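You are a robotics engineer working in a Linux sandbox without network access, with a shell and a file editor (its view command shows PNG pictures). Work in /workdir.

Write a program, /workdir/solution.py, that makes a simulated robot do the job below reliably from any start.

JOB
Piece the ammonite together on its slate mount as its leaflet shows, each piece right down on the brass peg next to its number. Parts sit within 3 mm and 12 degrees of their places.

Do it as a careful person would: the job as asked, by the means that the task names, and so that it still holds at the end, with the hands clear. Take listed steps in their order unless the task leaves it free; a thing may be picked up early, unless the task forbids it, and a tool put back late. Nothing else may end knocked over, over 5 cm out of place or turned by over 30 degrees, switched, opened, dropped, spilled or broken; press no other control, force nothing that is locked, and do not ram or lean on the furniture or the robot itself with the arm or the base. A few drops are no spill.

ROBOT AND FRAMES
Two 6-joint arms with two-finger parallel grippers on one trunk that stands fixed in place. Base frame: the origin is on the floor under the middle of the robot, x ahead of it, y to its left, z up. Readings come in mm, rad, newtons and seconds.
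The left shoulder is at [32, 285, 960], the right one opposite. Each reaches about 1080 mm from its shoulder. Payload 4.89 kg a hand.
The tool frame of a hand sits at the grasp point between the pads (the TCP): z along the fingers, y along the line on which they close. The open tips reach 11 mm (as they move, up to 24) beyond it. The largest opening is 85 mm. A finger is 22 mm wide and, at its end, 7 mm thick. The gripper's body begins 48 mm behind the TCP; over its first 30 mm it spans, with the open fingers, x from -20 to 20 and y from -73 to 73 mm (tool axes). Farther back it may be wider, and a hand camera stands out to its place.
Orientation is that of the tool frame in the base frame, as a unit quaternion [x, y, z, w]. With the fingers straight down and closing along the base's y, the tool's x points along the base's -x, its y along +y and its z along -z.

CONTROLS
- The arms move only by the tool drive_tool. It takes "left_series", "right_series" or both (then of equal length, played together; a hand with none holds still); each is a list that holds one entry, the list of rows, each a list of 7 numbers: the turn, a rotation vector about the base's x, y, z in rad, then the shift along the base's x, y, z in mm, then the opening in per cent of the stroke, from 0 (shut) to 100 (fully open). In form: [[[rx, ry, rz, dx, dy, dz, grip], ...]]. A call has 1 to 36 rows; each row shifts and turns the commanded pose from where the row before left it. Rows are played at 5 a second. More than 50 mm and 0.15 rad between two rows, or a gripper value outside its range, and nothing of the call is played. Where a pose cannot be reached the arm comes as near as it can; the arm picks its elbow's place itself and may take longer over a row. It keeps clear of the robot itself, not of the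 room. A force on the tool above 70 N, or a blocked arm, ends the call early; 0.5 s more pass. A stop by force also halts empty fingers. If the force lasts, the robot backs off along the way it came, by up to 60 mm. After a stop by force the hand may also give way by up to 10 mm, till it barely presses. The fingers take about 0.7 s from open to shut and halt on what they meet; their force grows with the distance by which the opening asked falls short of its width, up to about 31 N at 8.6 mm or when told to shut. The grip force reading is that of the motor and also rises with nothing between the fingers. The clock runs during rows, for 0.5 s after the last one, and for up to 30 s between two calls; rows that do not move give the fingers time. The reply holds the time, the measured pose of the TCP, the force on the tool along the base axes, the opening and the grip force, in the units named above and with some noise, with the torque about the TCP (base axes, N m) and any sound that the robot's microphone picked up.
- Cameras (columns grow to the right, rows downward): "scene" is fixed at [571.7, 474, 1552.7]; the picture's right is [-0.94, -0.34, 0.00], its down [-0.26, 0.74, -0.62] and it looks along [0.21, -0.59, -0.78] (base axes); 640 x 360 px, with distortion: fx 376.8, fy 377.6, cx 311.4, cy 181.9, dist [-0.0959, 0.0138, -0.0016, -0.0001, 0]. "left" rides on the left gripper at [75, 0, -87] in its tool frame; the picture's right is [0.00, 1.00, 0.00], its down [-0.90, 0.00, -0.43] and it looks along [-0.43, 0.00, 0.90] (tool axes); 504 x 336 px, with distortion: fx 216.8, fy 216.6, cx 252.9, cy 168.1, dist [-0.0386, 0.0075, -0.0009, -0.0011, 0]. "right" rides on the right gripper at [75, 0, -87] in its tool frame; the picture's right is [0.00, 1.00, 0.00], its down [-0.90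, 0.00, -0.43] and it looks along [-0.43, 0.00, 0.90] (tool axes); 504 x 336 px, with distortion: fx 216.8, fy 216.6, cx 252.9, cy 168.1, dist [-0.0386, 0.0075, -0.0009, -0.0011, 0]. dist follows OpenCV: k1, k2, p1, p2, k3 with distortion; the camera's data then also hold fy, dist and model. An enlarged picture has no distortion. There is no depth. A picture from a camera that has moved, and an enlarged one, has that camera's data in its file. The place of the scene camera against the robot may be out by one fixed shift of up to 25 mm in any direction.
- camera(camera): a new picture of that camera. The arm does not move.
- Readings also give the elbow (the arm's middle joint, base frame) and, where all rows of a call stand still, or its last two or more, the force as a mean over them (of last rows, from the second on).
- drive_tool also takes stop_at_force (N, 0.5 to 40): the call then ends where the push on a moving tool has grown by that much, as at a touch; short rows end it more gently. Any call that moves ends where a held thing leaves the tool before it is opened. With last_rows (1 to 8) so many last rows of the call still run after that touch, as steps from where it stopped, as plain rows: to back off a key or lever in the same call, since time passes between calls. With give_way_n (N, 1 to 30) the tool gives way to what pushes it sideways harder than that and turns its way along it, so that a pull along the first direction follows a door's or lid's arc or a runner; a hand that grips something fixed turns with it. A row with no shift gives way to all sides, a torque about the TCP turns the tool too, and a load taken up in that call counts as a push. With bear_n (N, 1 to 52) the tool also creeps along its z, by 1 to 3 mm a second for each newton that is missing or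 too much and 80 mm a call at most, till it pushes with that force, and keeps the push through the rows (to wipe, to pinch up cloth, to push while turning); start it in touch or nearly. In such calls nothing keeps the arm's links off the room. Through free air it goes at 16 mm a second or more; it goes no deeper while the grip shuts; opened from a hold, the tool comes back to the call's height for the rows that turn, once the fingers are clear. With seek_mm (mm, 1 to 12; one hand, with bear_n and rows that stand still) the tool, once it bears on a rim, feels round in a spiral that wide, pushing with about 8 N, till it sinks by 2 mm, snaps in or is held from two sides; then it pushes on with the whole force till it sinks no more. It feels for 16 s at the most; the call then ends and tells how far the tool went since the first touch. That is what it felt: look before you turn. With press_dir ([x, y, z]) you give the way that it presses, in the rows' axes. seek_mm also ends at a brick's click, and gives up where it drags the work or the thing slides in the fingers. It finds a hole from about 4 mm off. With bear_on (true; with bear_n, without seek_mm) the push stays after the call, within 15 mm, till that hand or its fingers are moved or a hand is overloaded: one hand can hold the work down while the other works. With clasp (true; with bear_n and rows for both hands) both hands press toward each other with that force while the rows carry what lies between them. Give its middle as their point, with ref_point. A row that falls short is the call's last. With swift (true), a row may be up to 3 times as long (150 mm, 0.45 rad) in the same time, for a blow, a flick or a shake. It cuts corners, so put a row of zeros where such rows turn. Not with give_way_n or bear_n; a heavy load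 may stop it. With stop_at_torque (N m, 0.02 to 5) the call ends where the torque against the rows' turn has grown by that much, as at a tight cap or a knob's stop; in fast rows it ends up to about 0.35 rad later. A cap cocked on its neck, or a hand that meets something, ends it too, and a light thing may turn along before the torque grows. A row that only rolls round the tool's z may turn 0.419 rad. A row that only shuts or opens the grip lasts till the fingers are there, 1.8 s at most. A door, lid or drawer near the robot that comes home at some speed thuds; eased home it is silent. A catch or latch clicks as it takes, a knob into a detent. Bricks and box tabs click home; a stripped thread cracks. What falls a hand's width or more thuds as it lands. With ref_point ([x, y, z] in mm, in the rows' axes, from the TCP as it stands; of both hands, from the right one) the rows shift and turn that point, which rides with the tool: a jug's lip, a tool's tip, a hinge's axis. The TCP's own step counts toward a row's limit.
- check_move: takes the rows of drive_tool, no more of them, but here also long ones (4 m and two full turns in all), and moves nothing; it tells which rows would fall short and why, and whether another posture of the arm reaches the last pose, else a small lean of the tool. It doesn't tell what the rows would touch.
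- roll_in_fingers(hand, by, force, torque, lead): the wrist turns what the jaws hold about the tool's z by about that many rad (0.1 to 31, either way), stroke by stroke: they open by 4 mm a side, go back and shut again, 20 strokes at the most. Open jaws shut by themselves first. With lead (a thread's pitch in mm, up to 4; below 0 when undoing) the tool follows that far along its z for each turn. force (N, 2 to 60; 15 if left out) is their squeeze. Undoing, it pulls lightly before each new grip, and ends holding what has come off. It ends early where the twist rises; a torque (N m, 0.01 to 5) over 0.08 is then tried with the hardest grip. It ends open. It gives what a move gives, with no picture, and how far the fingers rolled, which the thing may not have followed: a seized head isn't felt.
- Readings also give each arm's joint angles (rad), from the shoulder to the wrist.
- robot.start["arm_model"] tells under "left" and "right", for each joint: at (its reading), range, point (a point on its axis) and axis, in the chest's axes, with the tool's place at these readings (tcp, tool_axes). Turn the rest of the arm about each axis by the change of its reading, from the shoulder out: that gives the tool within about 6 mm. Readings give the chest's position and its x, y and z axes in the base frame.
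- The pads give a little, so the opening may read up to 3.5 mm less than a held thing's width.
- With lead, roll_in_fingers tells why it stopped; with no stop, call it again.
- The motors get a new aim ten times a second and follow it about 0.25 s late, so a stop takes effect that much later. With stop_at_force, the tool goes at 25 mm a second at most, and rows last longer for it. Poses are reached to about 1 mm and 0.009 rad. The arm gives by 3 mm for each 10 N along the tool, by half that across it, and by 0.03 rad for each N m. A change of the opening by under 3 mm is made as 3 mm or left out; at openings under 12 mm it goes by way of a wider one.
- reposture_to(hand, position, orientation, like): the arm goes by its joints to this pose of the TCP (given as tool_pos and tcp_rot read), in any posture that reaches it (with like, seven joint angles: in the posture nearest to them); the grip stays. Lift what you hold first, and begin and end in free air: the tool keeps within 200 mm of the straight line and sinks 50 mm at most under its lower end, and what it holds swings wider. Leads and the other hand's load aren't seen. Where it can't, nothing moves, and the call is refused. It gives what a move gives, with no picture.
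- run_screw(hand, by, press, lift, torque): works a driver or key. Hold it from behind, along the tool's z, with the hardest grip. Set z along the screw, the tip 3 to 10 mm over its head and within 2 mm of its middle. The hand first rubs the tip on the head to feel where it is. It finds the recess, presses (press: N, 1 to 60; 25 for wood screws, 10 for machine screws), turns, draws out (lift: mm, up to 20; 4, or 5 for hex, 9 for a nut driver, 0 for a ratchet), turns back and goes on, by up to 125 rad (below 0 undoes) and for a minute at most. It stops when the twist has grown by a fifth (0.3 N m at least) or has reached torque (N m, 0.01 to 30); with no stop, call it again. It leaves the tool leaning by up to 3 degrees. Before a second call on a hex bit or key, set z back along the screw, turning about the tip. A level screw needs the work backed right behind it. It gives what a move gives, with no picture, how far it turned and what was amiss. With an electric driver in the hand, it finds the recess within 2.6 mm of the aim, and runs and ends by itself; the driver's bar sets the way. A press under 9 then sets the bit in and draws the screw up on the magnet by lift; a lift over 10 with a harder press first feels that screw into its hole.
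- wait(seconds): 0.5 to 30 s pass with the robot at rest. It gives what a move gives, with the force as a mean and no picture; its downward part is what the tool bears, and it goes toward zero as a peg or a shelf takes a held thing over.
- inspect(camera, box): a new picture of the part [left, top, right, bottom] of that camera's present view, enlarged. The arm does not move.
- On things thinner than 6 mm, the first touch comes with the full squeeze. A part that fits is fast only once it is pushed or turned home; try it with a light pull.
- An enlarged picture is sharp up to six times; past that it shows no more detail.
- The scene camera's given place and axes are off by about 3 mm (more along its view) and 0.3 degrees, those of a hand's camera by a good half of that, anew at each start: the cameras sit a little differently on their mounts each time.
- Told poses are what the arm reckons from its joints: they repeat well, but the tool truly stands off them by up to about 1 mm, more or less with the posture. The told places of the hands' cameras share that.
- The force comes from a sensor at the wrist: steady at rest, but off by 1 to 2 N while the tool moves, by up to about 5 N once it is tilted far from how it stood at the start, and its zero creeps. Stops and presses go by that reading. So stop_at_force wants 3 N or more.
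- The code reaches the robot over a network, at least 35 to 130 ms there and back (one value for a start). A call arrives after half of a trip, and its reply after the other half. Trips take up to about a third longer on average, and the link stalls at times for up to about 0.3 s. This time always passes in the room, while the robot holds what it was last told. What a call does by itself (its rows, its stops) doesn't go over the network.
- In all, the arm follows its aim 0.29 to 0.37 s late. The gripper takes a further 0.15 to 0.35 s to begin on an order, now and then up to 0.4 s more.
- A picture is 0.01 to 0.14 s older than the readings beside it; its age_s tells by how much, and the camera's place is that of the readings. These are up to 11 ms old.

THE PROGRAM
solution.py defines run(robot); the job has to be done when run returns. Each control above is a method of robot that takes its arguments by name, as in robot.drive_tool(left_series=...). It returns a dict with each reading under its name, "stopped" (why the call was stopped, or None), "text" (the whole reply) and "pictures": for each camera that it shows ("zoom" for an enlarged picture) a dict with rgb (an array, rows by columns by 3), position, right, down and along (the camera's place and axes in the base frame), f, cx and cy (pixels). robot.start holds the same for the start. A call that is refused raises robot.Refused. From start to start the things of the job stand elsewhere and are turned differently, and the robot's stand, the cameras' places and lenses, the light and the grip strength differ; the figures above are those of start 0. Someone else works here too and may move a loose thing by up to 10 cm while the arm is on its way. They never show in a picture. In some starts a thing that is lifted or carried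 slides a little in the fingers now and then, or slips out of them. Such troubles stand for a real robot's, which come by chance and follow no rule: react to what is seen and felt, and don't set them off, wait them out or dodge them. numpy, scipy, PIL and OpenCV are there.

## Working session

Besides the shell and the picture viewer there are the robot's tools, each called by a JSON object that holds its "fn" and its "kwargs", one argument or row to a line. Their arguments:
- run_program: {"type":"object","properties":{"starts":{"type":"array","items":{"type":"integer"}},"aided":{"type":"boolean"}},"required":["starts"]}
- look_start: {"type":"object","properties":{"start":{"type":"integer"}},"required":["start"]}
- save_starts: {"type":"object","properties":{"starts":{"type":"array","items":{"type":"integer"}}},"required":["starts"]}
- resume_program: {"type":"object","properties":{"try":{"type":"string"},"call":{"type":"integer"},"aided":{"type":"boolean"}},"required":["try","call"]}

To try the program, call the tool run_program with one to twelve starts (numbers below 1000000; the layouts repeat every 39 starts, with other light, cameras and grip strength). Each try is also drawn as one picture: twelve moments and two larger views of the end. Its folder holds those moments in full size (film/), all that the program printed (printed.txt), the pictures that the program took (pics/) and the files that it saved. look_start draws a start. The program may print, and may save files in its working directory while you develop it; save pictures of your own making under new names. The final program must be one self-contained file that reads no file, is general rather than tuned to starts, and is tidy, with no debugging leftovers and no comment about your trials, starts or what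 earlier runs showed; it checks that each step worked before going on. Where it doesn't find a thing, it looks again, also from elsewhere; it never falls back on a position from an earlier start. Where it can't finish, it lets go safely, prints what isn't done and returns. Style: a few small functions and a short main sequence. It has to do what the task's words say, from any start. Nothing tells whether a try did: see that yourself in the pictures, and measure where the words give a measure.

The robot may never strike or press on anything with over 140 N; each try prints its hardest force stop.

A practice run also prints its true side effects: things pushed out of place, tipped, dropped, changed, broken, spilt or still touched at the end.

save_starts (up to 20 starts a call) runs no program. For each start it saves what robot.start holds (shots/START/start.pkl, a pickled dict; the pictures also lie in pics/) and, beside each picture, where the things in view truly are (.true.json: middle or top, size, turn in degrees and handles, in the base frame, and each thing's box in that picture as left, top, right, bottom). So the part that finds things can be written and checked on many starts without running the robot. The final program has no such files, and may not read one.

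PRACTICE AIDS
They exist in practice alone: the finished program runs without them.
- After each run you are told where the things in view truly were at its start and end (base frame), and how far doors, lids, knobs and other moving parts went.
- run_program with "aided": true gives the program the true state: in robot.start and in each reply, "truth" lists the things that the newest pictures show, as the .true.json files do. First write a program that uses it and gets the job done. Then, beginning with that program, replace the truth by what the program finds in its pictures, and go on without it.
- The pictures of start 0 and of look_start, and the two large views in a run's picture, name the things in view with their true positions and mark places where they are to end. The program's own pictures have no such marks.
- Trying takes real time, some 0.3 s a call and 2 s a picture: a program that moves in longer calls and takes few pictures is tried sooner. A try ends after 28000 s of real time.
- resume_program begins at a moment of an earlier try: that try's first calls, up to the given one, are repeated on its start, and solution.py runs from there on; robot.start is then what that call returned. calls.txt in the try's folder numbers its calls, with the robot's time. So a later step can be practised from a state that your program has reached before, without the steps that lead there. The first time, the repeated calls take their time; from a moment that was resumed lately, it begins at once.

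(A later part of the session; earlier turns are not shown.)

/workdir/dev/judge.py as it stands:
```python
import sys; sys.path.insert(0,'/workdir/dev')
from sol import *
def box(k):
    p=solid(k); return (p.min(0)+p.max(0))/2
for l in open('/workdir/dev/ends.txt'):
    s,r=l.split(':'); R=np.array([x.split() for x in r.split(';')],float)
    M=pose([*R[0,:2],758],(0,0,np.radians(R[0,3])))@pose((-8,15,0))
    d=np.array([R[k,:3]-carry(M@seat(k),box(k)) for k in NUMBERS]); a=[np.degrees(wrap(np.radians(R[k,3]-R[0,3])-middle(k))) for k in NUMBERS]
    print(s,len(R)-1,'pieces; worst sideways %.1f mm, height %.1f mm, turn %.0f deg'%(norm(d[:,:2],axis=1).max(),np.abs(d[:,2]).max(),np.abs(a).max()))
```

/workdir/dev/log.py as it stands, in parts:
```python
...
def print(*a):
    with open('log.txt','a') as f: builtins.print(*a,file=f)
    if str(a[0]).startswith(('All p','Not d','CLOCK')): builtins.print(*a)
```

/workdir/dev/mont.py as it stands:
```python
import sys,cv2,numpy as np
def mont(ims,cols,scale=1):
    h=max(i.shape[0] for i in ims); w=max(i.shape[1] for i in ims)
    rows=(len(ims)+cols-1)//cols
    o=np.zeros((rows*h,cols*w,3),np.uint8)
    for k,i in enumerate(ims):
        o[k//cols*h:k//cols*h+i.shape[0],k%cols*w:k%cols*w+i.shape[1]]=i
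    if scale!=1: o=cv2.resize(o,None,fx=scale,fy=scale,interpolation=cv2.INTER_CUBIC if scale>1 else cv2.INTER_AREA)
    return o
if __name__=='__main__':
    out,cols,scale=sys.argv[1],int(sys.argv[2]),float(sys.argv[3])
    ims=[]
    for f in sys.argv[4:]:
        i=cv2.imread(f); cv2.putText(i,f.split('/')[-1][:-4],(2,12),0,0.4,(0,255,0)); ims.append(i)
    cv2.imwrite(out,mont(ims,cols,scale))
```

{"fn": "run_program", "kwargs": {
  "starts": [41,43,45,73]
}}

```text
start 41: the program ran to its end; ended at 900 s after 523 calls; force stops 0; side effects: none; picture: runs/027_start41/film.png
truly, at the start (base frame, mm): slate mount middle [839.0, 47.0, 754.0], turned -91.0 degrees; ammonite piece middle [776.0, -162.0, 750.0], turned -4.0 degrees; ammonite piece middle [768.0, 254.0, 750.0], turned 160.0 degrees; ammonite piece middle [781.0, -301.0, 751.0], turned 33.0 degrees; ammonite piece middle [944.0, 272.0, 751.0], turned 114.0 degrees; ammonite piece middle [670.0, 407.0, 752.0], turned 40.0 degrees; ammonite piece middle [844.0, -165.0, 753.0], turned 178.0 degrees; ammonite piece middle [928.0, -290.0, 754.0], turned -26.0 degrees; ammonite piece middle [712.0, 226.0, 754.0], turned -93.0 degrees; ammonite piece middle [736.0, -219.0, 755.0], turned -96.0 degrees; ammonite piece middle [851.0, 277.0, 756.0], turned 77.0 degrees; ammonite piece middle [695.0, -142.0, 757.0], turned 163.0 degrees; ammonite piece middle [759.0, 392.0, 758.0], turned -72.0 degrees; ammonite piece middle [916.0, -126.0, 759.0], turned 174.0 degrees; ammonite piece middle [670.0, 308.0, 760.0], turned 78.0 degrees
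truly, at the end (base frame, mm): slate mount middle [839.0, 47.0, 754.0], turned -91.0 degrees; ammonite piece middle [852.0, 83.0, 768.0], turned 92.0 degrees; ammonite piece middle [830.0, 76.0, 768.0], turned 140.0 degrees; ammonite piece middle [819.0, 51.0, 769.0], turned -177.0 degrees; ammonite piece middle [829.0, 25.0, 769.0], turned -131.0 degrees; ammonite piece middle [854.0, 13.0, 770.0], turned -89.0 degrees; ammonite piece middle [883.0, 20.0, 771.0], turned -49.0 degrees; ammonite piece middle [901.0, 46.0, 772.0], turned -11.0 degrees; ammonite piece middle [900.0, 78.0, 772.0], turned 26.0 degrees; ammonite piece middle [878.0, 105.0, 773.0], turned 61.0 degrees; ammonite piece middle [844.0, 114.0, 774.0], turned 99.0 degrees; ammonite piece middle [809.0, 101.0, 775.0], turned 130.0 degrees; ammonite piece middle [787.0, 71.0, 776.0], turned 165.0 degrees; ammonite piece middle [785.0, 32.0, 777.0], turned -164.0 degrees; ammonite piece middle [804.0, -5.0, 778.0], turned -131.0 degrees
All pieces are on their pegs.

start 43: the program ran to its end; ended at 880 s after 527 calls; force stops 0; side effects: none; picture: runs/027_start43/film.png
truly, at the start (base frame, mm): slate mount middle [798.0, 51.0, 754.0], turned -91.0 degrees; ammonite piece middle [802.0, -170.0, 750.0], turned 161.0 degrees; ammonite piece middle [875.0, 309.0, 750.0], turned 162.0 degrees; ammonite piece middle [707.0, -216.0, 751.0], turned 177.0 degrees; ammonite piece middle [869.0, 260.0, 751.0], turned -85.0 degrees; ammonite piece middle [652.0, 372.0, 752.0], turned 40.0 degrees; ammonite piece middle [871.0, -158.0, 753.0], turned -108.0 degrees; ammonite piece middle [1047.0, -190.0, 754.0], turned 65.0 degrees; ammonite piece middle [720.0, 240.0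, 754.0], turned 6.0 degrees; ammonite piece middle [786.0, -240.0, 755.0], turned 92.0 degrees; ammonite piece middle [807.0, 261.0, 756.0], turned 115.0 degrees; ammonite piece middle [674.0, -134.0, 757.0], turned 152.0 degrees; ammonite piece middle [631.0, 238.0, 758.0], turned 89.0 degrees; ammonite piece middle [969.0, -140.0, 759.0], turned 177.0 degrees; ammonite piece middle [632.0, 144.0, 760.0], turned 112.0 degrees
truly, at the end (base frame, mm): slate mount middle [798.0, 51.0, 754.0], turned -91.0 degrees; ammonite piece middle [811.0, 87.0, 768.0], turned 86.0 degrees; ammonite piece middle [788.0, 79.0, 768.0], turned 137.0 degrees; ammonite piece middle [777.0, 55.0, 769.0], turned 180.0 degrees; ammonite piece middle [787.0, 29.0, 769.0], turned -132.0 degrees; ammonite piece middle [813.0, 18.0, 770.0], turned -91.0 degrees; ammonite piece middle [841.0, 24.0, 771.0], turned -51.0 degrees; ammonite piece middle [859.0, 49.0, 772.0], turned -11.0 degrees; ammonite piece middle [859.0, 81.0, 772.0], turned 26.0 degrees; ammonite piece middle [837.0, 108.0, 773.0], turned 62.0 degrees; ammonite piece middle [803.0, 118.0, 774.0], turned 98.0 degrees; ammonite piece middle [768.0, 105.0, 775.0], turned 131.0 degrees; ammonite piece middle [745.0, 76.0, 776.0], turned 164.0 degrees; ammonite piece middle [743.0, 37.0, 777.0], turned -164.0 degrees; ammonite piece middle [761.0, -1.0, 778.0], turned -132.0 degrees
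All pieces are on their pegs.

start 45: the program ran to its end; ended at 844 s after 507 calls; force stops 0; side effects: none; picture: runs/027_start45/film.png
truly, at the start (base frame, mm): slate mount middle [795.0, 110.0, 754.0], turned -90.0 degrees; ammonite piece middle [706.0, -58.0, 750.0], turned -71.0 degrees; ammonite piece middle [821.0, 376.0, 750.0], turned 177.0 degrees; ammonite piece middle [707.0, -238.0, 751.0], turned 124.0 degrees; ammonite piece middle [949.0, 176.0, 751.0], turned -170.0 degrees; ammonite piece middle [628.0, 423.0, 752.0], turned -18.0 degrees; ammonite piece middle [844.0, -88.0, 753.0], turned -140.0 degrees; ammonite piece middle [943.0, -233.0, 754.0], turned 37.0 degrees; ammonite piece middle [719.0, 332.0, 754.0], turned -142.0 degrees; ammonite piece middle [739.0, -160.0, 755.0], turned -142.0 degrees; ammonite piece middle [825.0, 293.0, 756.0], turned 28.0 degrees; ammonite piece middle [630.0, -78.0, 757.0], turned 47.0 degrees; ammonite piece middle [757.0, 417.0, 758.0], turned -151.0 degrees; ammonite piece middle [947.0, -74.0, 759.0], turned -101.0 degrees; ammonite piece middle [646.0, 307.0, 760.0], turned 9.0 degrees
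truly, at the end (base frame, mm): slate mount middle [795.0, 110.0, 754.0], turned -90.0 degrees; ammonite piece middle [807.0, 146.0, 768.0], turned 92.0 degrees; ammonite piece middle [785.0, 138.0, 768.0], turned 139.0 degrees; ammonite piece middle [775.0, 113.0, 769.0], turned -175.0 degrees; ammonite piece middle [784.0, 89.0, 769.0], turned -131.0 degrees; ammonite piece middle [811.0, 76.0, 770.0], turned -92.0 degrees; ammonite piece middle [839.0, 84.0, 771.0], turned -49.0 degrees; ammonite piece middle [856.0, 110.0, 772.0], turned -11.0 degrees; ammonite piece middle [856.0, 142.0, 772.0], turned 27.0 degrees; ammonite piece middle [834.0, 168.0, 773.0], turned 63.0 degrees; ammonite piece middle [800.0, 178.0, 774.0], turned 98.0 degrees; ammonite piece middle [765.0, 164.0, 775.0], turned 133.0 degrees; ammonite piece middle [743.0, 134.0, 776.0], turned 166.0 degrees; ammonite piece middle [741.0, 95.0, 777.0], turned -163.0 degrees; ammonite piece middle [760.0, 58.0, 778.0], turned -130.0 degrees
All pieces are on their pegs.

start 73: the program ran to its end; ended at 895 s after 535 calls; force stops 0; side effects: none; picture: runs/027_start73/film.png
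truly, at the start (base frame, mm): slate mount middle [806.0, 1.0, 754.0], turned -91.0 degrees; ammonite piece middle [783.0, -186.0, 750.0], turned 146.0 degrees; ammonite piece middle [893.0, 336.0, 750.0], turned 162.0 degrees; ammonite piece middle [658.0, -239.0, 751.0], turned 56.0 degrees; ammonite piece middle [955.0, 187.0, 751.0], turned 133.0 degrees; ammonite piece middle [753.0, 355.0, 752.0], turned 65.0 degrees; ammonite piece middle [870.0, -206.0, 753.0], turned -155.0 degrees; ammonite piece middle [912.0, -342.0, 754.0], turned -35.0 degrees; ammonite piece middle [770.0, 196.0, 754.0], turned 25.0 degrees; ammonite piece middle [758.0, -331.0, 755.0], turned 131.0 degrees; ammonite piece middle [854.0, 198.0, 756.0], turned -176.0 degrees; ammonite piece middle [645.0, -160.0, 757.0], turned 6.0 degrees; ammonite piece middle [758.0, 281.0, 758.0], turned 168.0 degrees; ammonite piece middle [933.0, -187.0, 759.0], turned 179.0 degrees; ammonite piece middle [662.0, 216.0, 760.0], turned -136.0 degrees
truly, at the end (base frame, mm): slate mount middle [806.0, 1.0, 754.0], turned -91.0 degrees; ammonite piece middle [819.0, 38.0, 768.0], turned 83.0 degrees; ammonite piece middle [796.0, 30.0, 768.0], turned 137.0 degrees; ammonite piece middle [786.0, 6.0, 769.0], turned -179.0 degrees; ammonite piece middle [795.0, -20.0, 769.0], turned -133.0 degrees; ammonite piece middle [821.0, -33.0, 770.0], turned -91.0 degrees; ammonite piece middle [849.0, -26.0, 771.0], turned -50.0 degrees; ammonite piece middle [867.0, 0.0, 772.0], turned -12.0 degrees; ammonite piece middle [866.0, 32.0, 772.0], turned 25.0 degrees; ammonite piece middle [845.0, 58.0, 773.0], turned 62.0 degrees; ammonite piece middle [811.0, 68.0, 774.0], turned 97.0 degrees; ammonite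 piece middle [777.0, 56.0, 775.0], turned 131.0 degrees; ammonite piece middle [753.0, 26.0, 776.0], turned 165.0 degrees; ammonite piece middle [751.0, -12.0, 777.0], turned -165.0 degrees; ammonite piece middle [769.0, -50.0, 778.0], turned -132.0 degrees
All pieces are on their pegs.
```

```bash
cd /workdir && cat >> dev/ends.txt <<'E'
41: 839 47 754 -91; 852 83 768 92; 830 76 768 140; 819 51 769 -177; 829 25 769 -131; 854 13 770 -89; 883 20 771 -49; 901 46 772 -11; 900 78 772 26; 878 105 773 61; 844 114 774 99; 809 101 775 130; 787 71 776 165; 785 32 777 -164; 804 -5 778 -131
43: 798 51 754 -91; 811 87 768 86; 788 79 768 137; 777 55 769 180; 787 29 769 -132; 813 18 770 -91; 841 24 771 -51; 859 49 772 -11; 859 81 772 26; 837 108 773 62; 803 118 774 98; 768 105 775 131; 745 76 776 164; 743 37 777 -164; 761 -1 778 -132
45: 795 110 754 -90; 807 146 768 92; 785 138 768 139; 775 113 769 -175; 784 89 769 -131; 811 76 770 -92; 839 84 771 -49; 856 110 772 -11; 856 142 772 27; 834 168 773 63; 800 178 774 98; 765 164 775 133; 743 134 776 166; 741 95 777 -163; 760 58 778 -130
73: 806 1 754 -91; 819 38 768 83; 796 30 768 137; 786 6 769 -179; 795 -20 769 -133; 821 -33 770 -91; 849 -26 771 -50; 867 0 772 -12; 866 32 772 25; 845 58 773 62; 811 68 774 97; 777 56 775 131; 753 26 776 165; 751 -12 777 -165; 769 -50 778 -132
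E
OMP_NUM_THREADS=1 python dev/judge.py; for s in 41 43 45 73; do echo == $s; cat runs/027_start$s/printed.txt; grep -ciE "left the|slip|thud" runs/027_start$s/calls.txt; done
```

```text
36 14 pieces; worst sideways 1.4 mm, height 0.6 mm, turn 4 deg
37 14 pieces; worst sideways 1.9 mm, height 0.6 mm, turn 5 deg
38 14 pieces; worst sideways 2.2 mm, height 0.6 mm, turn 3 deg
40 14 pieces; worst sideways 2.3 mm, height 0.6 mm, turn 1 deg
41 14 pieces; worst sideways 1.8 mm, height 0.6 mm, turn 2 deg
43 14 pieces; worst sideways 2.0 mm, height 0.6 mm, turn 5 deg
45 14 pieces; worst sideways 1.4 mm, height 0.6 mm, turn 3 deg
73 14 pieces; worst sideways 1.9 mm, height 0.6 mm, turn 8 deg
== 41
All pieces are on their pegs.
0
== 43
All pieces are on their pegs.
0
== 45
All pieces are on their pegs.
0
== 73
All pieces are on their pegs.
0
```

View /workdir/runs/027_start73/film.png

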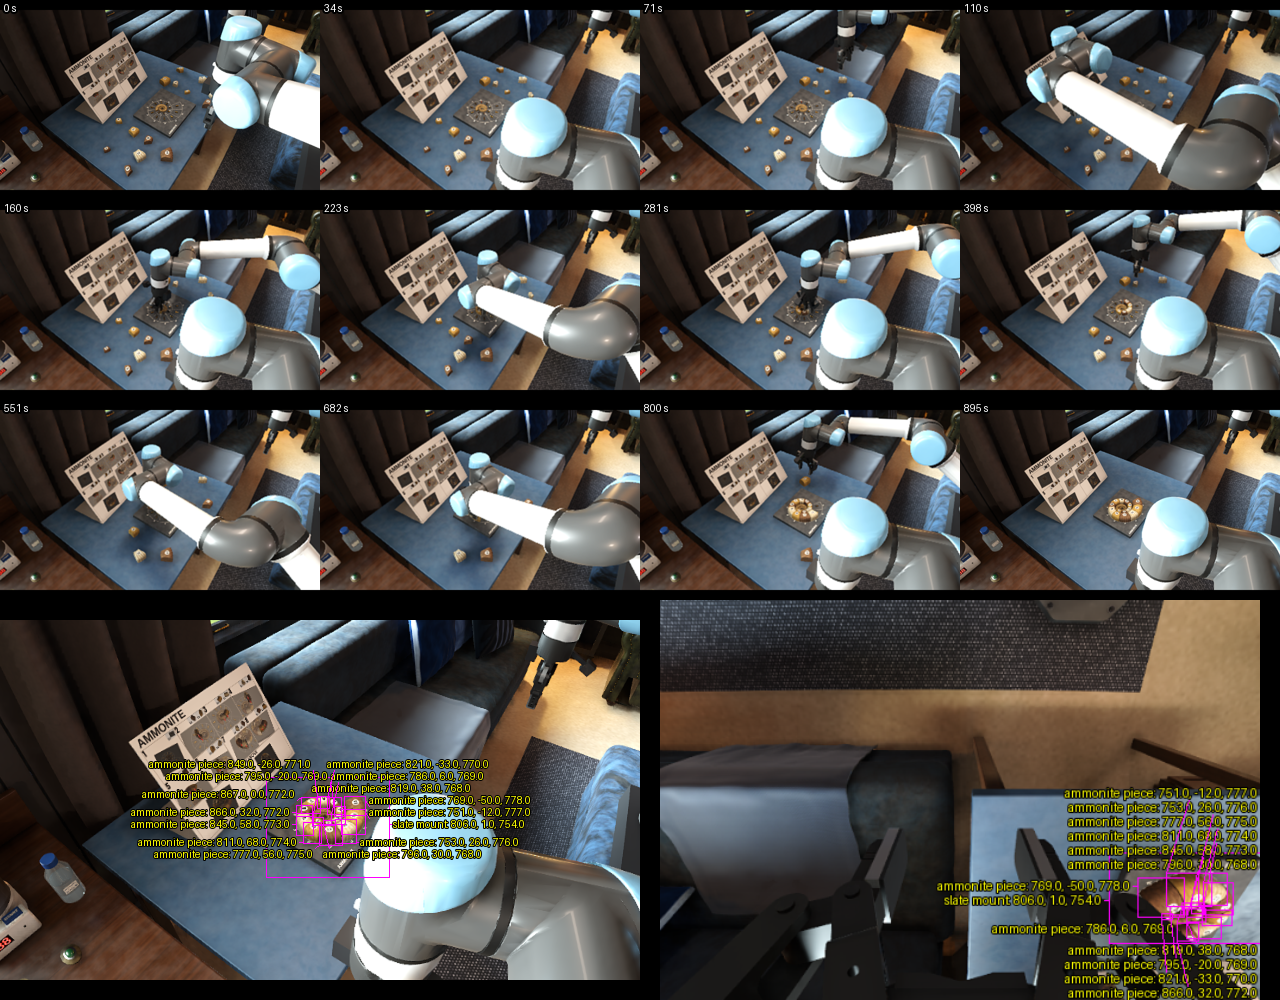

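{"fn": "run_program", "kwargs": {
  "starts": [47,52,53,70]
}}

```text
start 47: the program ran to its end; ended at 980 s after 575 calls; force stops 0; side effects: none; picture: runs/028_start47/film.png
truly, at the start (base frame, mm): slate mount middle [800.0, 21.0, 754.0], turned -92.0 degrees; ammonite piece middle [672.0, -167.0, 750.0], turned 156.0 degrees; ammonite piece middle [841.0, 291.0, 750.0], turned -175.0 degrees; ammonite piece middle [646.0, -325.0, 751.0], turned -175.0 degrees; ammonite piece middle [929.0, 215.0, 751.0], turned -48.0 degrees; ammonite piece middle [788.0, 381.0, 752.0], turned -97.0 degrees; ammonite piece middle [838.0, -204.0, 753.0], turned 143.0 degrees; ammonite piece middle [1027.0, -328.0, 754.0], turned -149.0 degrees; ammonite piece middle [768.0, 200.0, 754.0], turned -177.0 degrees; ammonite piece middle [863.0, -277.0, 755.0], turned 105.0 degrees; ammonite piece middle [836.0, 222.0, 756.0], turned -143.0 degrees; ammonite piece middle [678.0, -239.0, 757.0], turned -77.0 degrees; ammonite piece middle [771.0, 321.0, 758.0], turned -170.0 degrees; ammonite piece middle [942.0, -163.0, 759.0], turned 175.0 degrees; ammonite piece middle [662.0, 224.0, 760.0], turned -125.0 degrees
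truly, at the end (base frame, mm): slate mount middle [800.0, 21.0, 754.0], turned -92.0 degrees; ammonite piece middle [814.0, 57.0, 768.0], turned 85.0 degrees; ammonite piece middle [791.0, 50.0, 768.0], turned 136.0 degrees; ammonite piece middle [780.0, 26.0, 769.0], turned 180.0 degrees; ammonite piece middle [789.0, 0.0, 769.0], turned -133.0 degrees; ammonite piece middle [815.0, -13.0, 770.0], turned -92.0 degrees; ammonite piece middle [843.0, -6.0, 771.0], turned -52.0 degrees; ammonite piece middle [862.0, 19.0, 772.0], turned -13.0 degrees; ammonite piece middle [862.0, 52.0, 772.0], turned 24.0 degrees; ammonite piece middle [840.0, 78.0, 773.0], turned 59.0 degrees; ammonite piece middle [807.0, 89.0, 774.0], turned 95.0 degrees; ammonite piece middle [772.0, 76.0, 775.0], turned 130.0 degrees; ammonite piece middle [748.0, 47.0, 776.0], turned 163.0 degrees; ammonite piece middle [745.0, 9.0, 777.0], turned -166.0 degrees; ammonite piece middle [763.0, -29.0, 778.0], turned -133.0 degrees
All pieces are on their pegs.

start 52: the program ran to its end; ended at 927 s after 524 calls; force stops 0; side effects: none; picture: runs/028_start52/film.png
truly, at the start (base frame, mm): slate mount middle [843.0, -46.0, 754.0], turned -93.0 degrees; ammonite piece middle [715.0, -270.0, 750.0], turned 162.0 degrees; ammonite piece middle [866.0, 261.0, 750.0], turned 146.0 degrees; ammonite piece middle [632.0, -361.0, 751.0], turned 130.0 degrees; ammonite piece middle [885.0, 185.0, 751.0], turned -67.0 degrees; ammonite piece middle [689.0, 312.0, 752.0], turned -63.0 degrees; ammonite piece middle [859.0, -225.0, 753.0], turned -146.0 degrees; ammonite piece middle [811.0, -378.0, 754.0], turned -61.0 degrees; ammonite piece middle [718.0, 155.0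, 754.0], turned -173.0 degrees; ammonite piece middle [804.0, -302.0, 755.0], turned -113.0 degrees; ammonite piece middle [816.0, 164.0, 756.0], turned -179.0 degrees; ammonite piece middle [643.0, -144.0, 757.0], turned 145.0 degrees; ammonite piece middle [723.0, 224.0, 758.0], turned 65.0 degrees; ammonite piece middle [949.0, -266.0, 759.0], turned 55.0 degrees; ammonite piece middle [643.0, 153.0, 760.0], turned 167.0 degrees
truly, at the end (base frame, mm): slate mount middle [843.0, -46.0, 754.0], turned -93.0 degrees; ammonite piece middle [858.0, -10.0, 768.0], turned 89.0 degrees; ammonite piece middle [835.0, -17.0, 768.0], turned 136.0 degrees; ammonite piece middle [823.0, -41.0, 769.0], turned 180.0 degrees; ammonite piece middle [832.0, -67.0, 769.0], turned -134.0 degrees; ammonite piece middle [857.0, -80.0, 770.0], turned -92.0 degrees; ammonite piece middle [886.0, -74.0, 771.0], turned -52.0 degrees; ammonite piece middle [904.0, -49.0, 772.0], turned -14.0 degrees; ammonite piece middle [905.0, -18.0, 772.0], turned 23.0 degrees; ammonite piece middle [885.0, 10.0, 773.0], turned 60.0 degrees; ammonite piece middle [851.0, 21.0, 774.0], turned 96.0 degrees; ammonite piece middle [816.0, 9.0, 775.0], turned 130.0 degrees; ammonite piece middle [791.0, -19.0, 776.0], turned 163.0 degrees; ammonite piece middle [788.0, -58.0, 777.0], turned -166.0 degrees; ammonite piece middle [805.0, -96.0, 778.0], turned -134.0 degrees
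All pieces are on their pegs.

start 53: the program ran to its end; ended at 1022 s after 650 calls; force stops 0; side effects: none; picture: runs/028_start53/film.png
truly, at the start (base frame, mm): slate mount middle [795.0, 10.0, 754.0], turned -90.0 degrees; ammonite piece middle [641.0, -29.0, 750.0], turned -30.0 degrees; ammonite piece middle [720.0, 315.0, 750.0], turned 164.0 degrees; ammonite piece middle [697.0, -318.0, 751.0], turned 36.0 degrees; ammonite piece middle [896.0, 279.0, 751.0], turned -43.0 degrees; ammonite piece middle [755.0, 214.0, 752.0], turned -118.0 degrees; ammonite piece middle [753.0, -208.0, 753.0], turned -167.0 degrees; ammonite piece middle [903.0, -225.0, 754.0], turned -12.0 degrees; ammonite piece middle [647.0, 83.0, 754.0], turned 179.0 degrees; ammonite piece middle [772.0, -298.0, 755.0], turned 148.0 degrees; ammonite piece middle [900.0, 198.0, 756.0], turned -175.0 degrees; ammonite piece middle [643.0, -201.0, 757.0], turned 74.0 degrees; ammonite piece middle [776.0, 322.0, 758.0], turned -88.0 degrees; ammonite piece middle [996.0, -184.0, 759.0], turned -119.0 degrees; ammonite piece middle [653.0, 200.0, 760.0], turned 143.0 degrees
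truly, at the end (base frame, mm): slate mount middle [795.0, 10.0, 754.0], turned -90.0 degrees; ammonite piece middle [807.0, 46.0, 768.0], turned 93.0 degrees; ammonite piece middle [785.0, 38.0, 768.0], turned 138.0 degrees; ammonite piece middle [775.0, 14.0, 769.0], turned -179.0 degrees; ammonite piece middle [784.0, -11.0, 769.0], turned -131.0 degrees; ammonite piece middle [811.0, -23.0, 770.0], turned -89.0 degrees; ammonite piece middle [839.0, -16.0, 771.0], turned -49.0 degrees; ammonite piece middle [856.0, 10.0, 772.0], turned -11.0 degrees; ammonite piece middle [855.0, 42.0, 772.0], turned 27.0 degrees; ammonite piece middle [833.0, 68.0, 773.0], turned 63.0 degrees; ammonite piece middle [799.0, 77.0, 774.0], turned 99.0 degrees; ammonite piece middle [765.0, 63.0, 775.0], turned 132.0 degrees; ammonite piece middle [742.0, 34.0, 776.0], turned 165.0 degrees; ammonite piece middle [741.0, -5.0, 777.0], turned -163.0 degrees; ammonite piece middle [760.0, -42.0, 778.0], turned -130.0 degrees
Setback: the left hand did not get where it was sent: stopped in row 12 (left hand): the held thing left the tool; the commanded pose is now the measured one
Setback: the right hand did not get where it was sent: stopped in row 27 (right hand): the held thing left the tool; the commanded pose is now the measured one
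Setback: the left hand did not get where it was sent: stopped in row 6 (left hand): the held thing left the tool; the commanded pose is now the measured one
Setback: the left hand did not get where it was sent: stopped in row 4 (left hand): the held thing left the tool; the commanded pose is now the measured one
All pieces are on their pegs.

start 70: the program ran to its end; ended at 927 s after 544 calls; force stops 0; side effects: none; picture: runs/028_start70/film.png
truly, at the start (base frame, mm): slate mount middle [835.0, 67.0, 754.0], turned -98.0 degrees; ammonite piece middle [711.0, -141.0, 750.0], turned 179.0 degrees; ammonite piece middle [913.0, 378.0, 750.0], turned 152.0 degrees; ammonite piece middle [734.0, -242.0, 751.0], turned 175.0 degrees; ammonite piece middle [932.0, 275.0, 751.0], turned -159.0 degrees; ammonite piece middle [782.0, 348.0, 752.0], turned 0.0 degrees; ammonite piece middle [843.0, -158.0, 753.0], turned -168.0 degrees; ammonite piece middle [980.0, -328.0, 754.0], turned 88.0 degrees; ammonite piece middle [772.0, 282.0, 754.0], turned -29.0 degrees; ammonite piece middle [824.0, -260.0, 755.0], turned 160.0 degrees; ammonite piece middle [858.0, 282.0, 756.0], turned 175.0 degrees; ammonite piece middle [659.0, 52.0, 757.0], turned 170.0 degrees; ammonite piece middle [678.0, 332.0, 758.0], turned -43.0 degrees; ammonite piece middle [903.0, -235.0, 759.0], turned 172.0 degrees; ammonite piece middle [644.0, 238.0, 760.0], turned 54.0 degrees
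truly, at the end (base frame, mm): slate mount middle [835.0, 67.0, 754.0], turned -98.0 degrees; ammonite piece middle [852.0, 102.0, 768.0], turned 79.0 degrees; ammonite piece middle [828.0, 97.0, 768.0], turned 132.0 degrees; ammonite piece middle [815.0, 74.0, 769.0], turned 173.0 degrees; ammonite piece middle [821.0, 48.0, 769.0], turned -139.0 degrees; ammonite piece middle [845.0, 32.0, 770.0], turned -97.0 degrees; ammonite piece middle [874.0, 36.0, 771.0], turned -57.0 degrees; ammonite piece middle [896.0, 60.0, 772.0], turned -18.0 degrees; ammonite piece middle [898.0, 91.0, 772.0], turned 19.0 degrees; ammonite piece middle [880.0, 120.0, 773.0], turned 55.0 degrees; ammonite piece middle [848.0, 133.0, 774.0], turned 92.0 degrees; ammonite piece middle [812.0, 125.0, 775.0], turned 124.0 degrees; ammonite piece middle [785.0, 98.0, 776.0], turned 157.0 degrees; ammonite piece middle [778.0, 60.0, 777.0], turned -171.0 degrees; ammonite piece middle [793.0, 21.0, 778.0], turned -138.0 degrees
All pieces are on their pegs.
```

```bash
cd /workdir && cat >> dev/ends.txt <<'E'
47: 800 21 754 -92; 814 57 768 85; 791 50 768 136; 780 26 769 180; 789 0 769 -133; 815 -13 770 -92; 843 -6 771 -52; 862 19 772 -13; 862 52 772 24; 840 78 773 59; 807 89 774 95; 772 76 775 130; 748 47 776 163; 745 9 777 -166; 763 -29 778 -133
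52: 843 -46 754 -93; 858 -10 768 89; 835 -17 768 136; 823 -41 769 180; 832 -67 769 -134; 857 -80 770 -92; 886 -74 771 -52; 904 -49 772 -14; 905 -18 772 23; 885 10 773 60; 851 21 774 96; 816 9 775 130; 791 -19 776 163; 788 -58 777 -166; 805 -96 778 -134
53: 795 10 754 -90; 807 46 768 93; 785 38 768 138; 775 14 769 -179; 784 -11 769 -131; 811 -23 770 -89; 839 -16 771 -49; 856 10 772 -11; 855 42 772 27; 833 68 773 63; 799 77 774 99; 765 63 775 132; 742 34 776 165; 741 -5 777 -163; 760 -42 778 -130
70: 835 67 754 -98; 852 102 768 79; 828 97 768 132; 815 74 769 173; 821 48 769 -139; 845 32 770 -97; 874 36 771 -57; 896 60 772 -18; 898 91 772 19; 880 120 773 55; 848 133 774 92; 812 125 775 124; 785 98 776 157; 778 60 777 -171; 793 21 778 -138
E
OMP_NUM_THREADS=1 python dev/judge.py; for d in runs/026_* runs/027_* runs/028_*; do echo == $d; cat $d/printed.txt | cut -c1-170; done; ls runs/028_start53/pics | tail -5; md5sum solution.py
```

```text
36 14 pieces; worst sideways 1.4 mm, height 0.6 mm, turn 4 deg
37 14 pieces; worst sideways 1.9 mm, height 0.6 mm, turn 5 deg
38 14 pieces; worst sideways 2.2 mm, height 0.6 mm, turn 3 deg
40 14 pieces; worst sideways 2.3 mm, height 0.6 mm, turn 1 deg
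41 14 pieces; worst sideways 1.8 mm, height 0.6 mm, turn 2 deg
43 14 pieces; worst sideways 2.0 mm, height 0.6 mm, turn 5 deg
45 14 pieces; worst sideways 1.4 mm, height 0.6 mm, turn 3 deg
73 14 pieces; worst sideways 1.9 mm, height 0.6 mm, turn 8 deg
47 14 pieces; worst sideways 1.1 mm, height 0.6 mm, turn 5 deg
52 14 pieces; worst sideways 1.6 mm, height 0.6 mm, turn 2 deg
53 14 pieces; worst sideways 1.4 mm, height 0.6 mm, turn 4 deg
70 14 pieces; worst sideways 2.3 mm, height 0.6 mm, turn 5 deg
== runs/026_start36
Setback: the left hand did not get where it was sent: stopped in row 18 (left hand): the held thing left the tool; the commanded pose is now the measured one
All pieces are on their pegs.
== runs/026_start37
Setback: the left hand did not get where it was sent: stopped in row 8 (left hand): the held thing left the tool; the commanded pose is now the measured one
Setback: the left hand did not get where it was sent: stopped in row 10 (left hand): the held thing left the tool; the commanded pose is now the measured one
All pieces are on their pegs.
== runs/026_start38
Setback: the fingers did not get hold of piece 6
All pieces are on their pegs.
== runs/026_start40
All pieces are on their pegs.
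== runs/027_start41
All pieces are on their pegs.
== runs/027_start43
All pieces are on their pegs.
== runs/027_start45
All pieces are on their pegs.
== runs/027_start73
All pieces are on their pegs.
== runs/028_start47
All pieces are on their pegs.
== runs/028_start52
All pieces are on their pegs.
== runs/028_start53
Setback: the left hand did not get where it was sent: stopped in row 12 (left hand): the held thing left the tool; the commanded pose is now the measured one
Setback: the right hand did not get where it was sent: stopped in row 27 (right hand): the held thing left the tool; the commanded pose is now the measured one
Setback: the left hand did not get where it was sent: stopped in row 6 (left hand): the held thing left the tool; the commanded pose is now the measured one
Setback: the left hand did not get where it was sent: stopped in row 4 (left hand): the held thing left the tool; the commanded pose is now the measured one
All pieces are on their pegs.
== runs/028_start70
All pieces are on their pegs.
703_zoom.png
704_zoom.json
704_zoom.png
705_zoom.json
705_zoom.png
1eed1c2e3dab11de56262e2373182e29  solution.py
```

View /workdir/runs/028_start53/film.png

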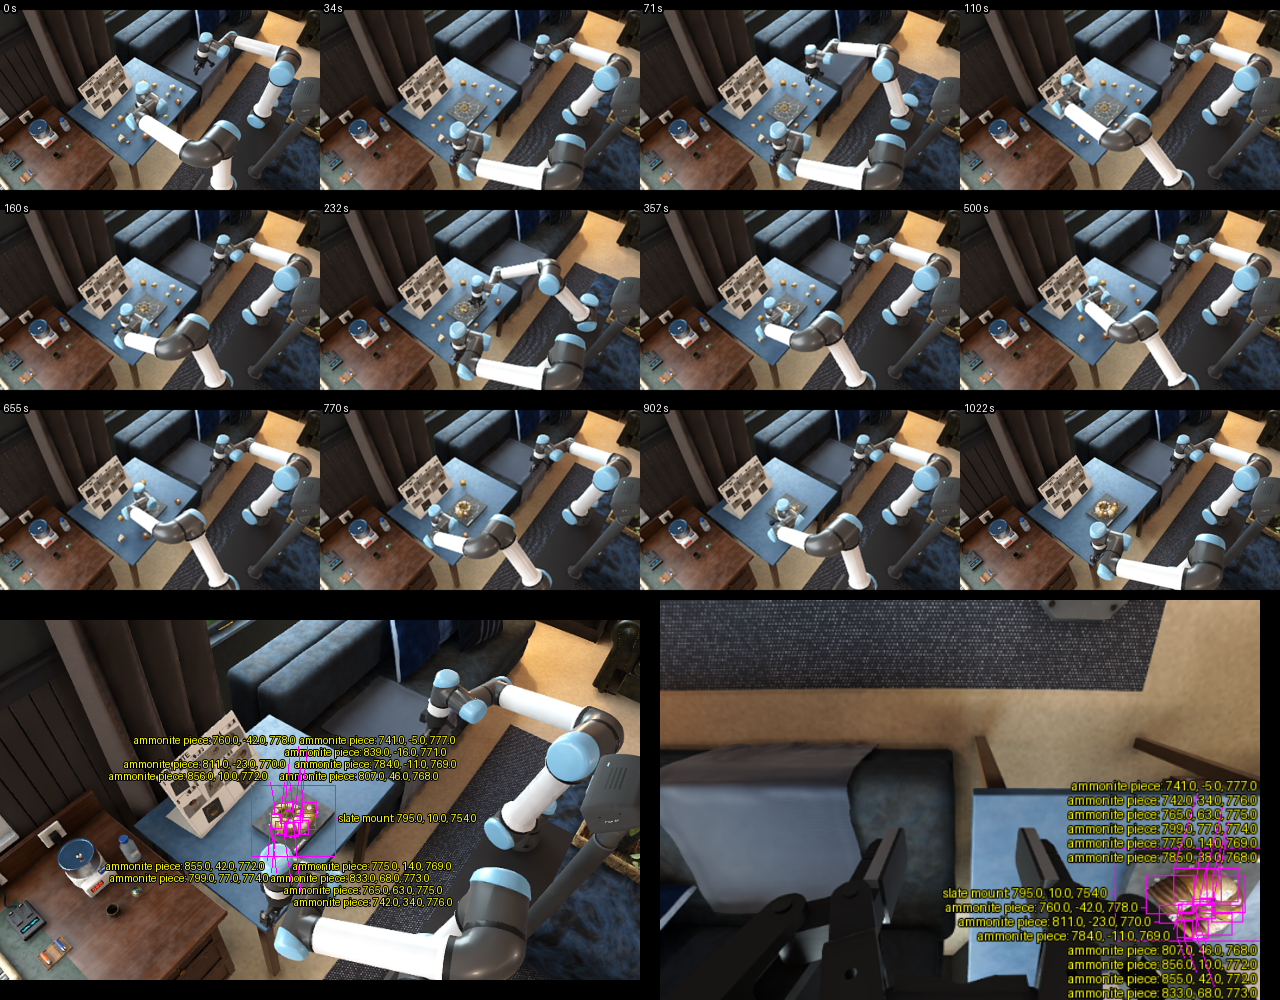

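```bash
cd /workdir && ls runs/028_start53 && head -c 900 runs/028_start53/calls.txt; echo; for d in runs/026_* runs/027_* runs/028_*; do echo $d $(grep -ciE "thud|sound|knock|crack" $d/calls.txt) $(grep -ciE "left the tool" $d/calls.txt); done; ls runs/028_start53/pics/*.png | tail -22; grep -nE "open\(|DBG|truth|pickle|import " solution.py
```

```text
calls.txt
film
film.png
pics
printed.txt
solution.py
1 1.3 s drive_tool
2 3.8 s drive_tool
3 5.0 s drive_tool
4 6.9 s drive_tool
5 10.9 s drive_tool
6 10.9 s inspect
7 16.0 s drive_tool
8 16.1 s inspect
9 19.0 s drive_tool
10 19.1 s inspect
11 22.2 s drive_tool
12 22.3 s inspect
13 25.4 s drive_tool
14 25.5 s inspect
15 28.4 s drive_tool
16 28.5 s inspect
17 30.0 s drive_tool
18 33.9 s drive_tool
19 38.0 s drive_tool
20 38.0 s inspect
21 41.0 s drive_tool
22 41.0 s inspect
23 44.2 s drive_tool
24 44.2 s inspect
25 47.3 s drive_tool
26 47.4 s inspect
27 50.3 s drive_tool
28 50.4 s inspect
29 54.7 s drive_tool
30 54.8 s inspect
31 57.5 s drive_tool
32 57.5 s inspect
33 60.3 s drive_tool
34 60.4 s inspect
35 62.7 s drive_tool
36 62.8 s inspect
37 65.3 s drive_tool
38 65.4 s inspect
39 68.0 s drive_tool
40 68.0 s inspect
41 70.8 s drive_tool
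42 70.9 s inspect
43 73.9 s drive_tool
44 73.9 s inspect
45 76.7 s drive_tool
46 76.8 s inspect
47 79.4
runs/026_start36 0 0
runs/026_start37 0 0
runs/026_start38 0 0
runs/026_start40 0 0
runs/027_start41 0 0
runs/027_start43 0 0
runs/027_start45 0 0
runs/027_start73 0 0
runs/028_start47 0 0
runs/028_start52 0 0
runs/028_start53 0 0
runs/028_start70 0 0
runs/028_start53/pics/665_zoom.png
runs/028_start53/pics/666_zoom.png
runs/028_start53/pics/673_zoom.png
runs/028_start53/pics/674_zoom.png
runs/028_start53/pics/682_zoom.png
runs/028_start53/pics/685_zoom.png
runs/028_start53/pics/690_zoom.png
runs/028_start53/pics/691_zoom.png
runs/028_start53/pics/692_zoom.png
runs/028_start53/pics/693_zoom.png
runs/028_start53/pics/694_zoom.png
runs/028_start53/pics/695_zoom.png
runs/028_start53/pics/696_zoom.png
runs/028_start53/pics/697_zoom.png
runs/028_start53/pics/698_zoom.png
runs/028_start53/pics/699_zoom.png
runs/028_start53/pics/700_zoom.png
runs/028_start53/pics/701_zoom.png
runs/028_start53/pics/702_zoom.png
runs/028_start53/pics/703_zoom.png
runs/028_start53/pics/704_zoom.png
runs/028_start53/pics/705_zoom.png
7:from collections import Counter, namedtuple
8:from functools import lru_cache
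9:from itertools import islice, product
11:import cv2
12:import numpy as np
13:from numpy.linalg import inv, norm
14:from scipy.ndimage import gaussian_filter1d, map_coordinates
15:from scipy.optimize import least_squares, minimize
16:from scipy.sparse.csgraph import dijkstra
17:from scipy.spatial import ConvexHull
18:from scipy.spatial.transform import Rotation
```

```bash
cd /workdir && python dev/mont.py /tmp/end53.png 4 0.6 runs/028_start53/pics/69[0-9]_zoom.png runs/028_start53/pics/70[0-5]_zoom.png && python -c "
from PIL import Image; print(Image.open('/tmp/end53.png').size)"
```

```text
(1210, 797)
```

View /tmp/end53.png

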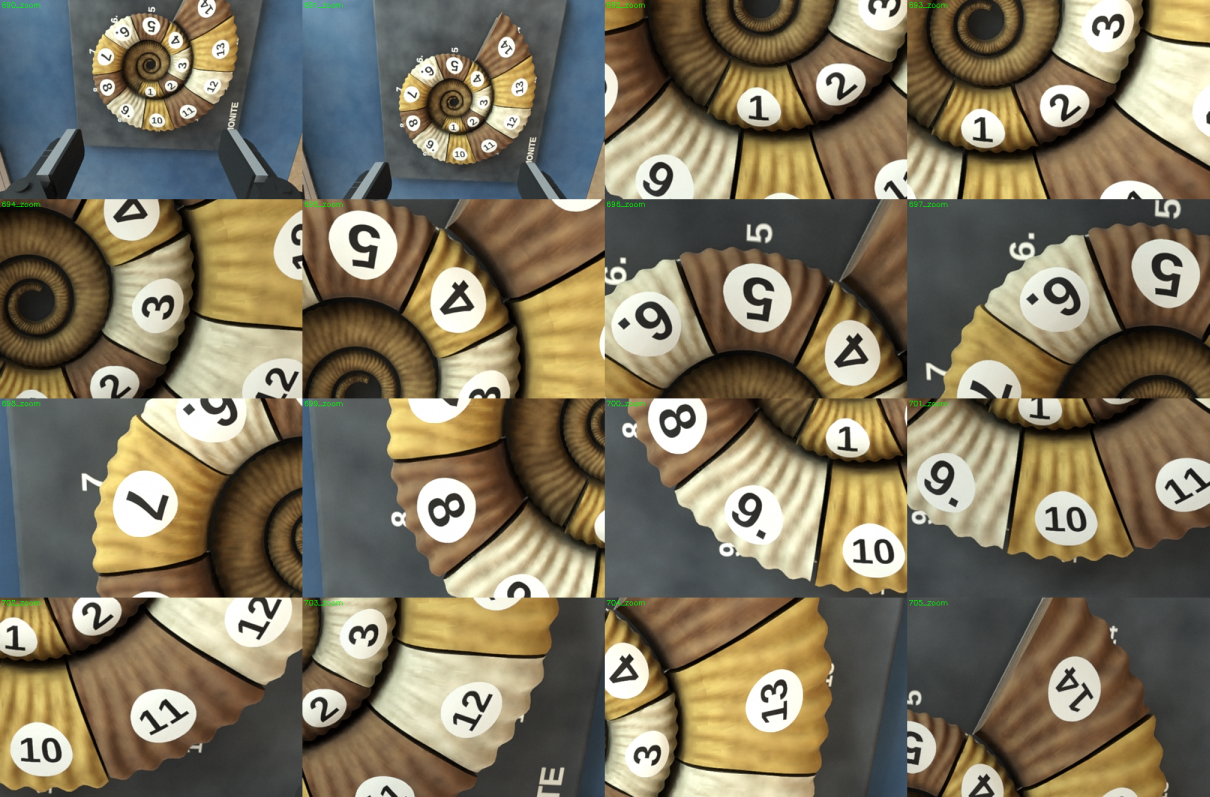

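```bash
cd /workdir && for d in runs/01[5-9]_* runs/02[0-5]_*; do echo "== $d dev=$(test -f $d/log.txt && echo y || echo n): $(tail -1 $d/printed.txt 2>/dev/null | cut -c1-140)"; done; cmp solution.py runs/028_start70/solution.py && echo same
```

```text
== runs/015_start16 dev=y: CLOCK 792.0
== runs/015_start23 dev=y: CLOCK 1008.8
== runs/015_start5 dev=y: CLOCK 3360.2
== runs/015_start7 dev=y: CLOCK 950.7
== runs/016_start16 dev=y: CLOCK 2331.0
== runs/016_start9 dev=y: CLOCK 1749.4
== runs/017_start11 dev=y: CLOCK 4209.3
== runs/017_start9 dev=y: CLOCK 3660.4
== runs/018_start0 dev=y: CLOCK 1208.8
== runs/018_start17 dev=y: CLOCK 992.0
== runs/018_start25 dev=y: CLOCK 797.0
== runs/018_start5 dev=y: CLOCK 1079.5
== runs/019_start22 dev=y: CLOCK 943.6
== runs/019_start7 dev=y: CLOCK 990.1
== runs/020_start29 dev=n: All pieces are on their pegs.
== runs/020_start30 dev=n: All pieces are on their pegs.
== runs/020_start31 dev=n: All pieces are on their pegs.
== runs/020_start32 dev=n: All pieces are on their pegs.
== runs/022_start31 dev=y: CLOCK 1232.1
== runs/023_start33 dev=n: All pieces are on their pegs.
== runs/023_start34 dev=n: Not done (too many setbacks); pieces not fitted: [7, 8, 9, 10, 11, 12, 13, 14]
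== runs/023_start35 dev=n: All pieces are on their pegs.
== runs/025_start12 dev=y: CLOCK 4250.2
== runs/025_start34 dev=y: CLOCK 4151.6
same
```

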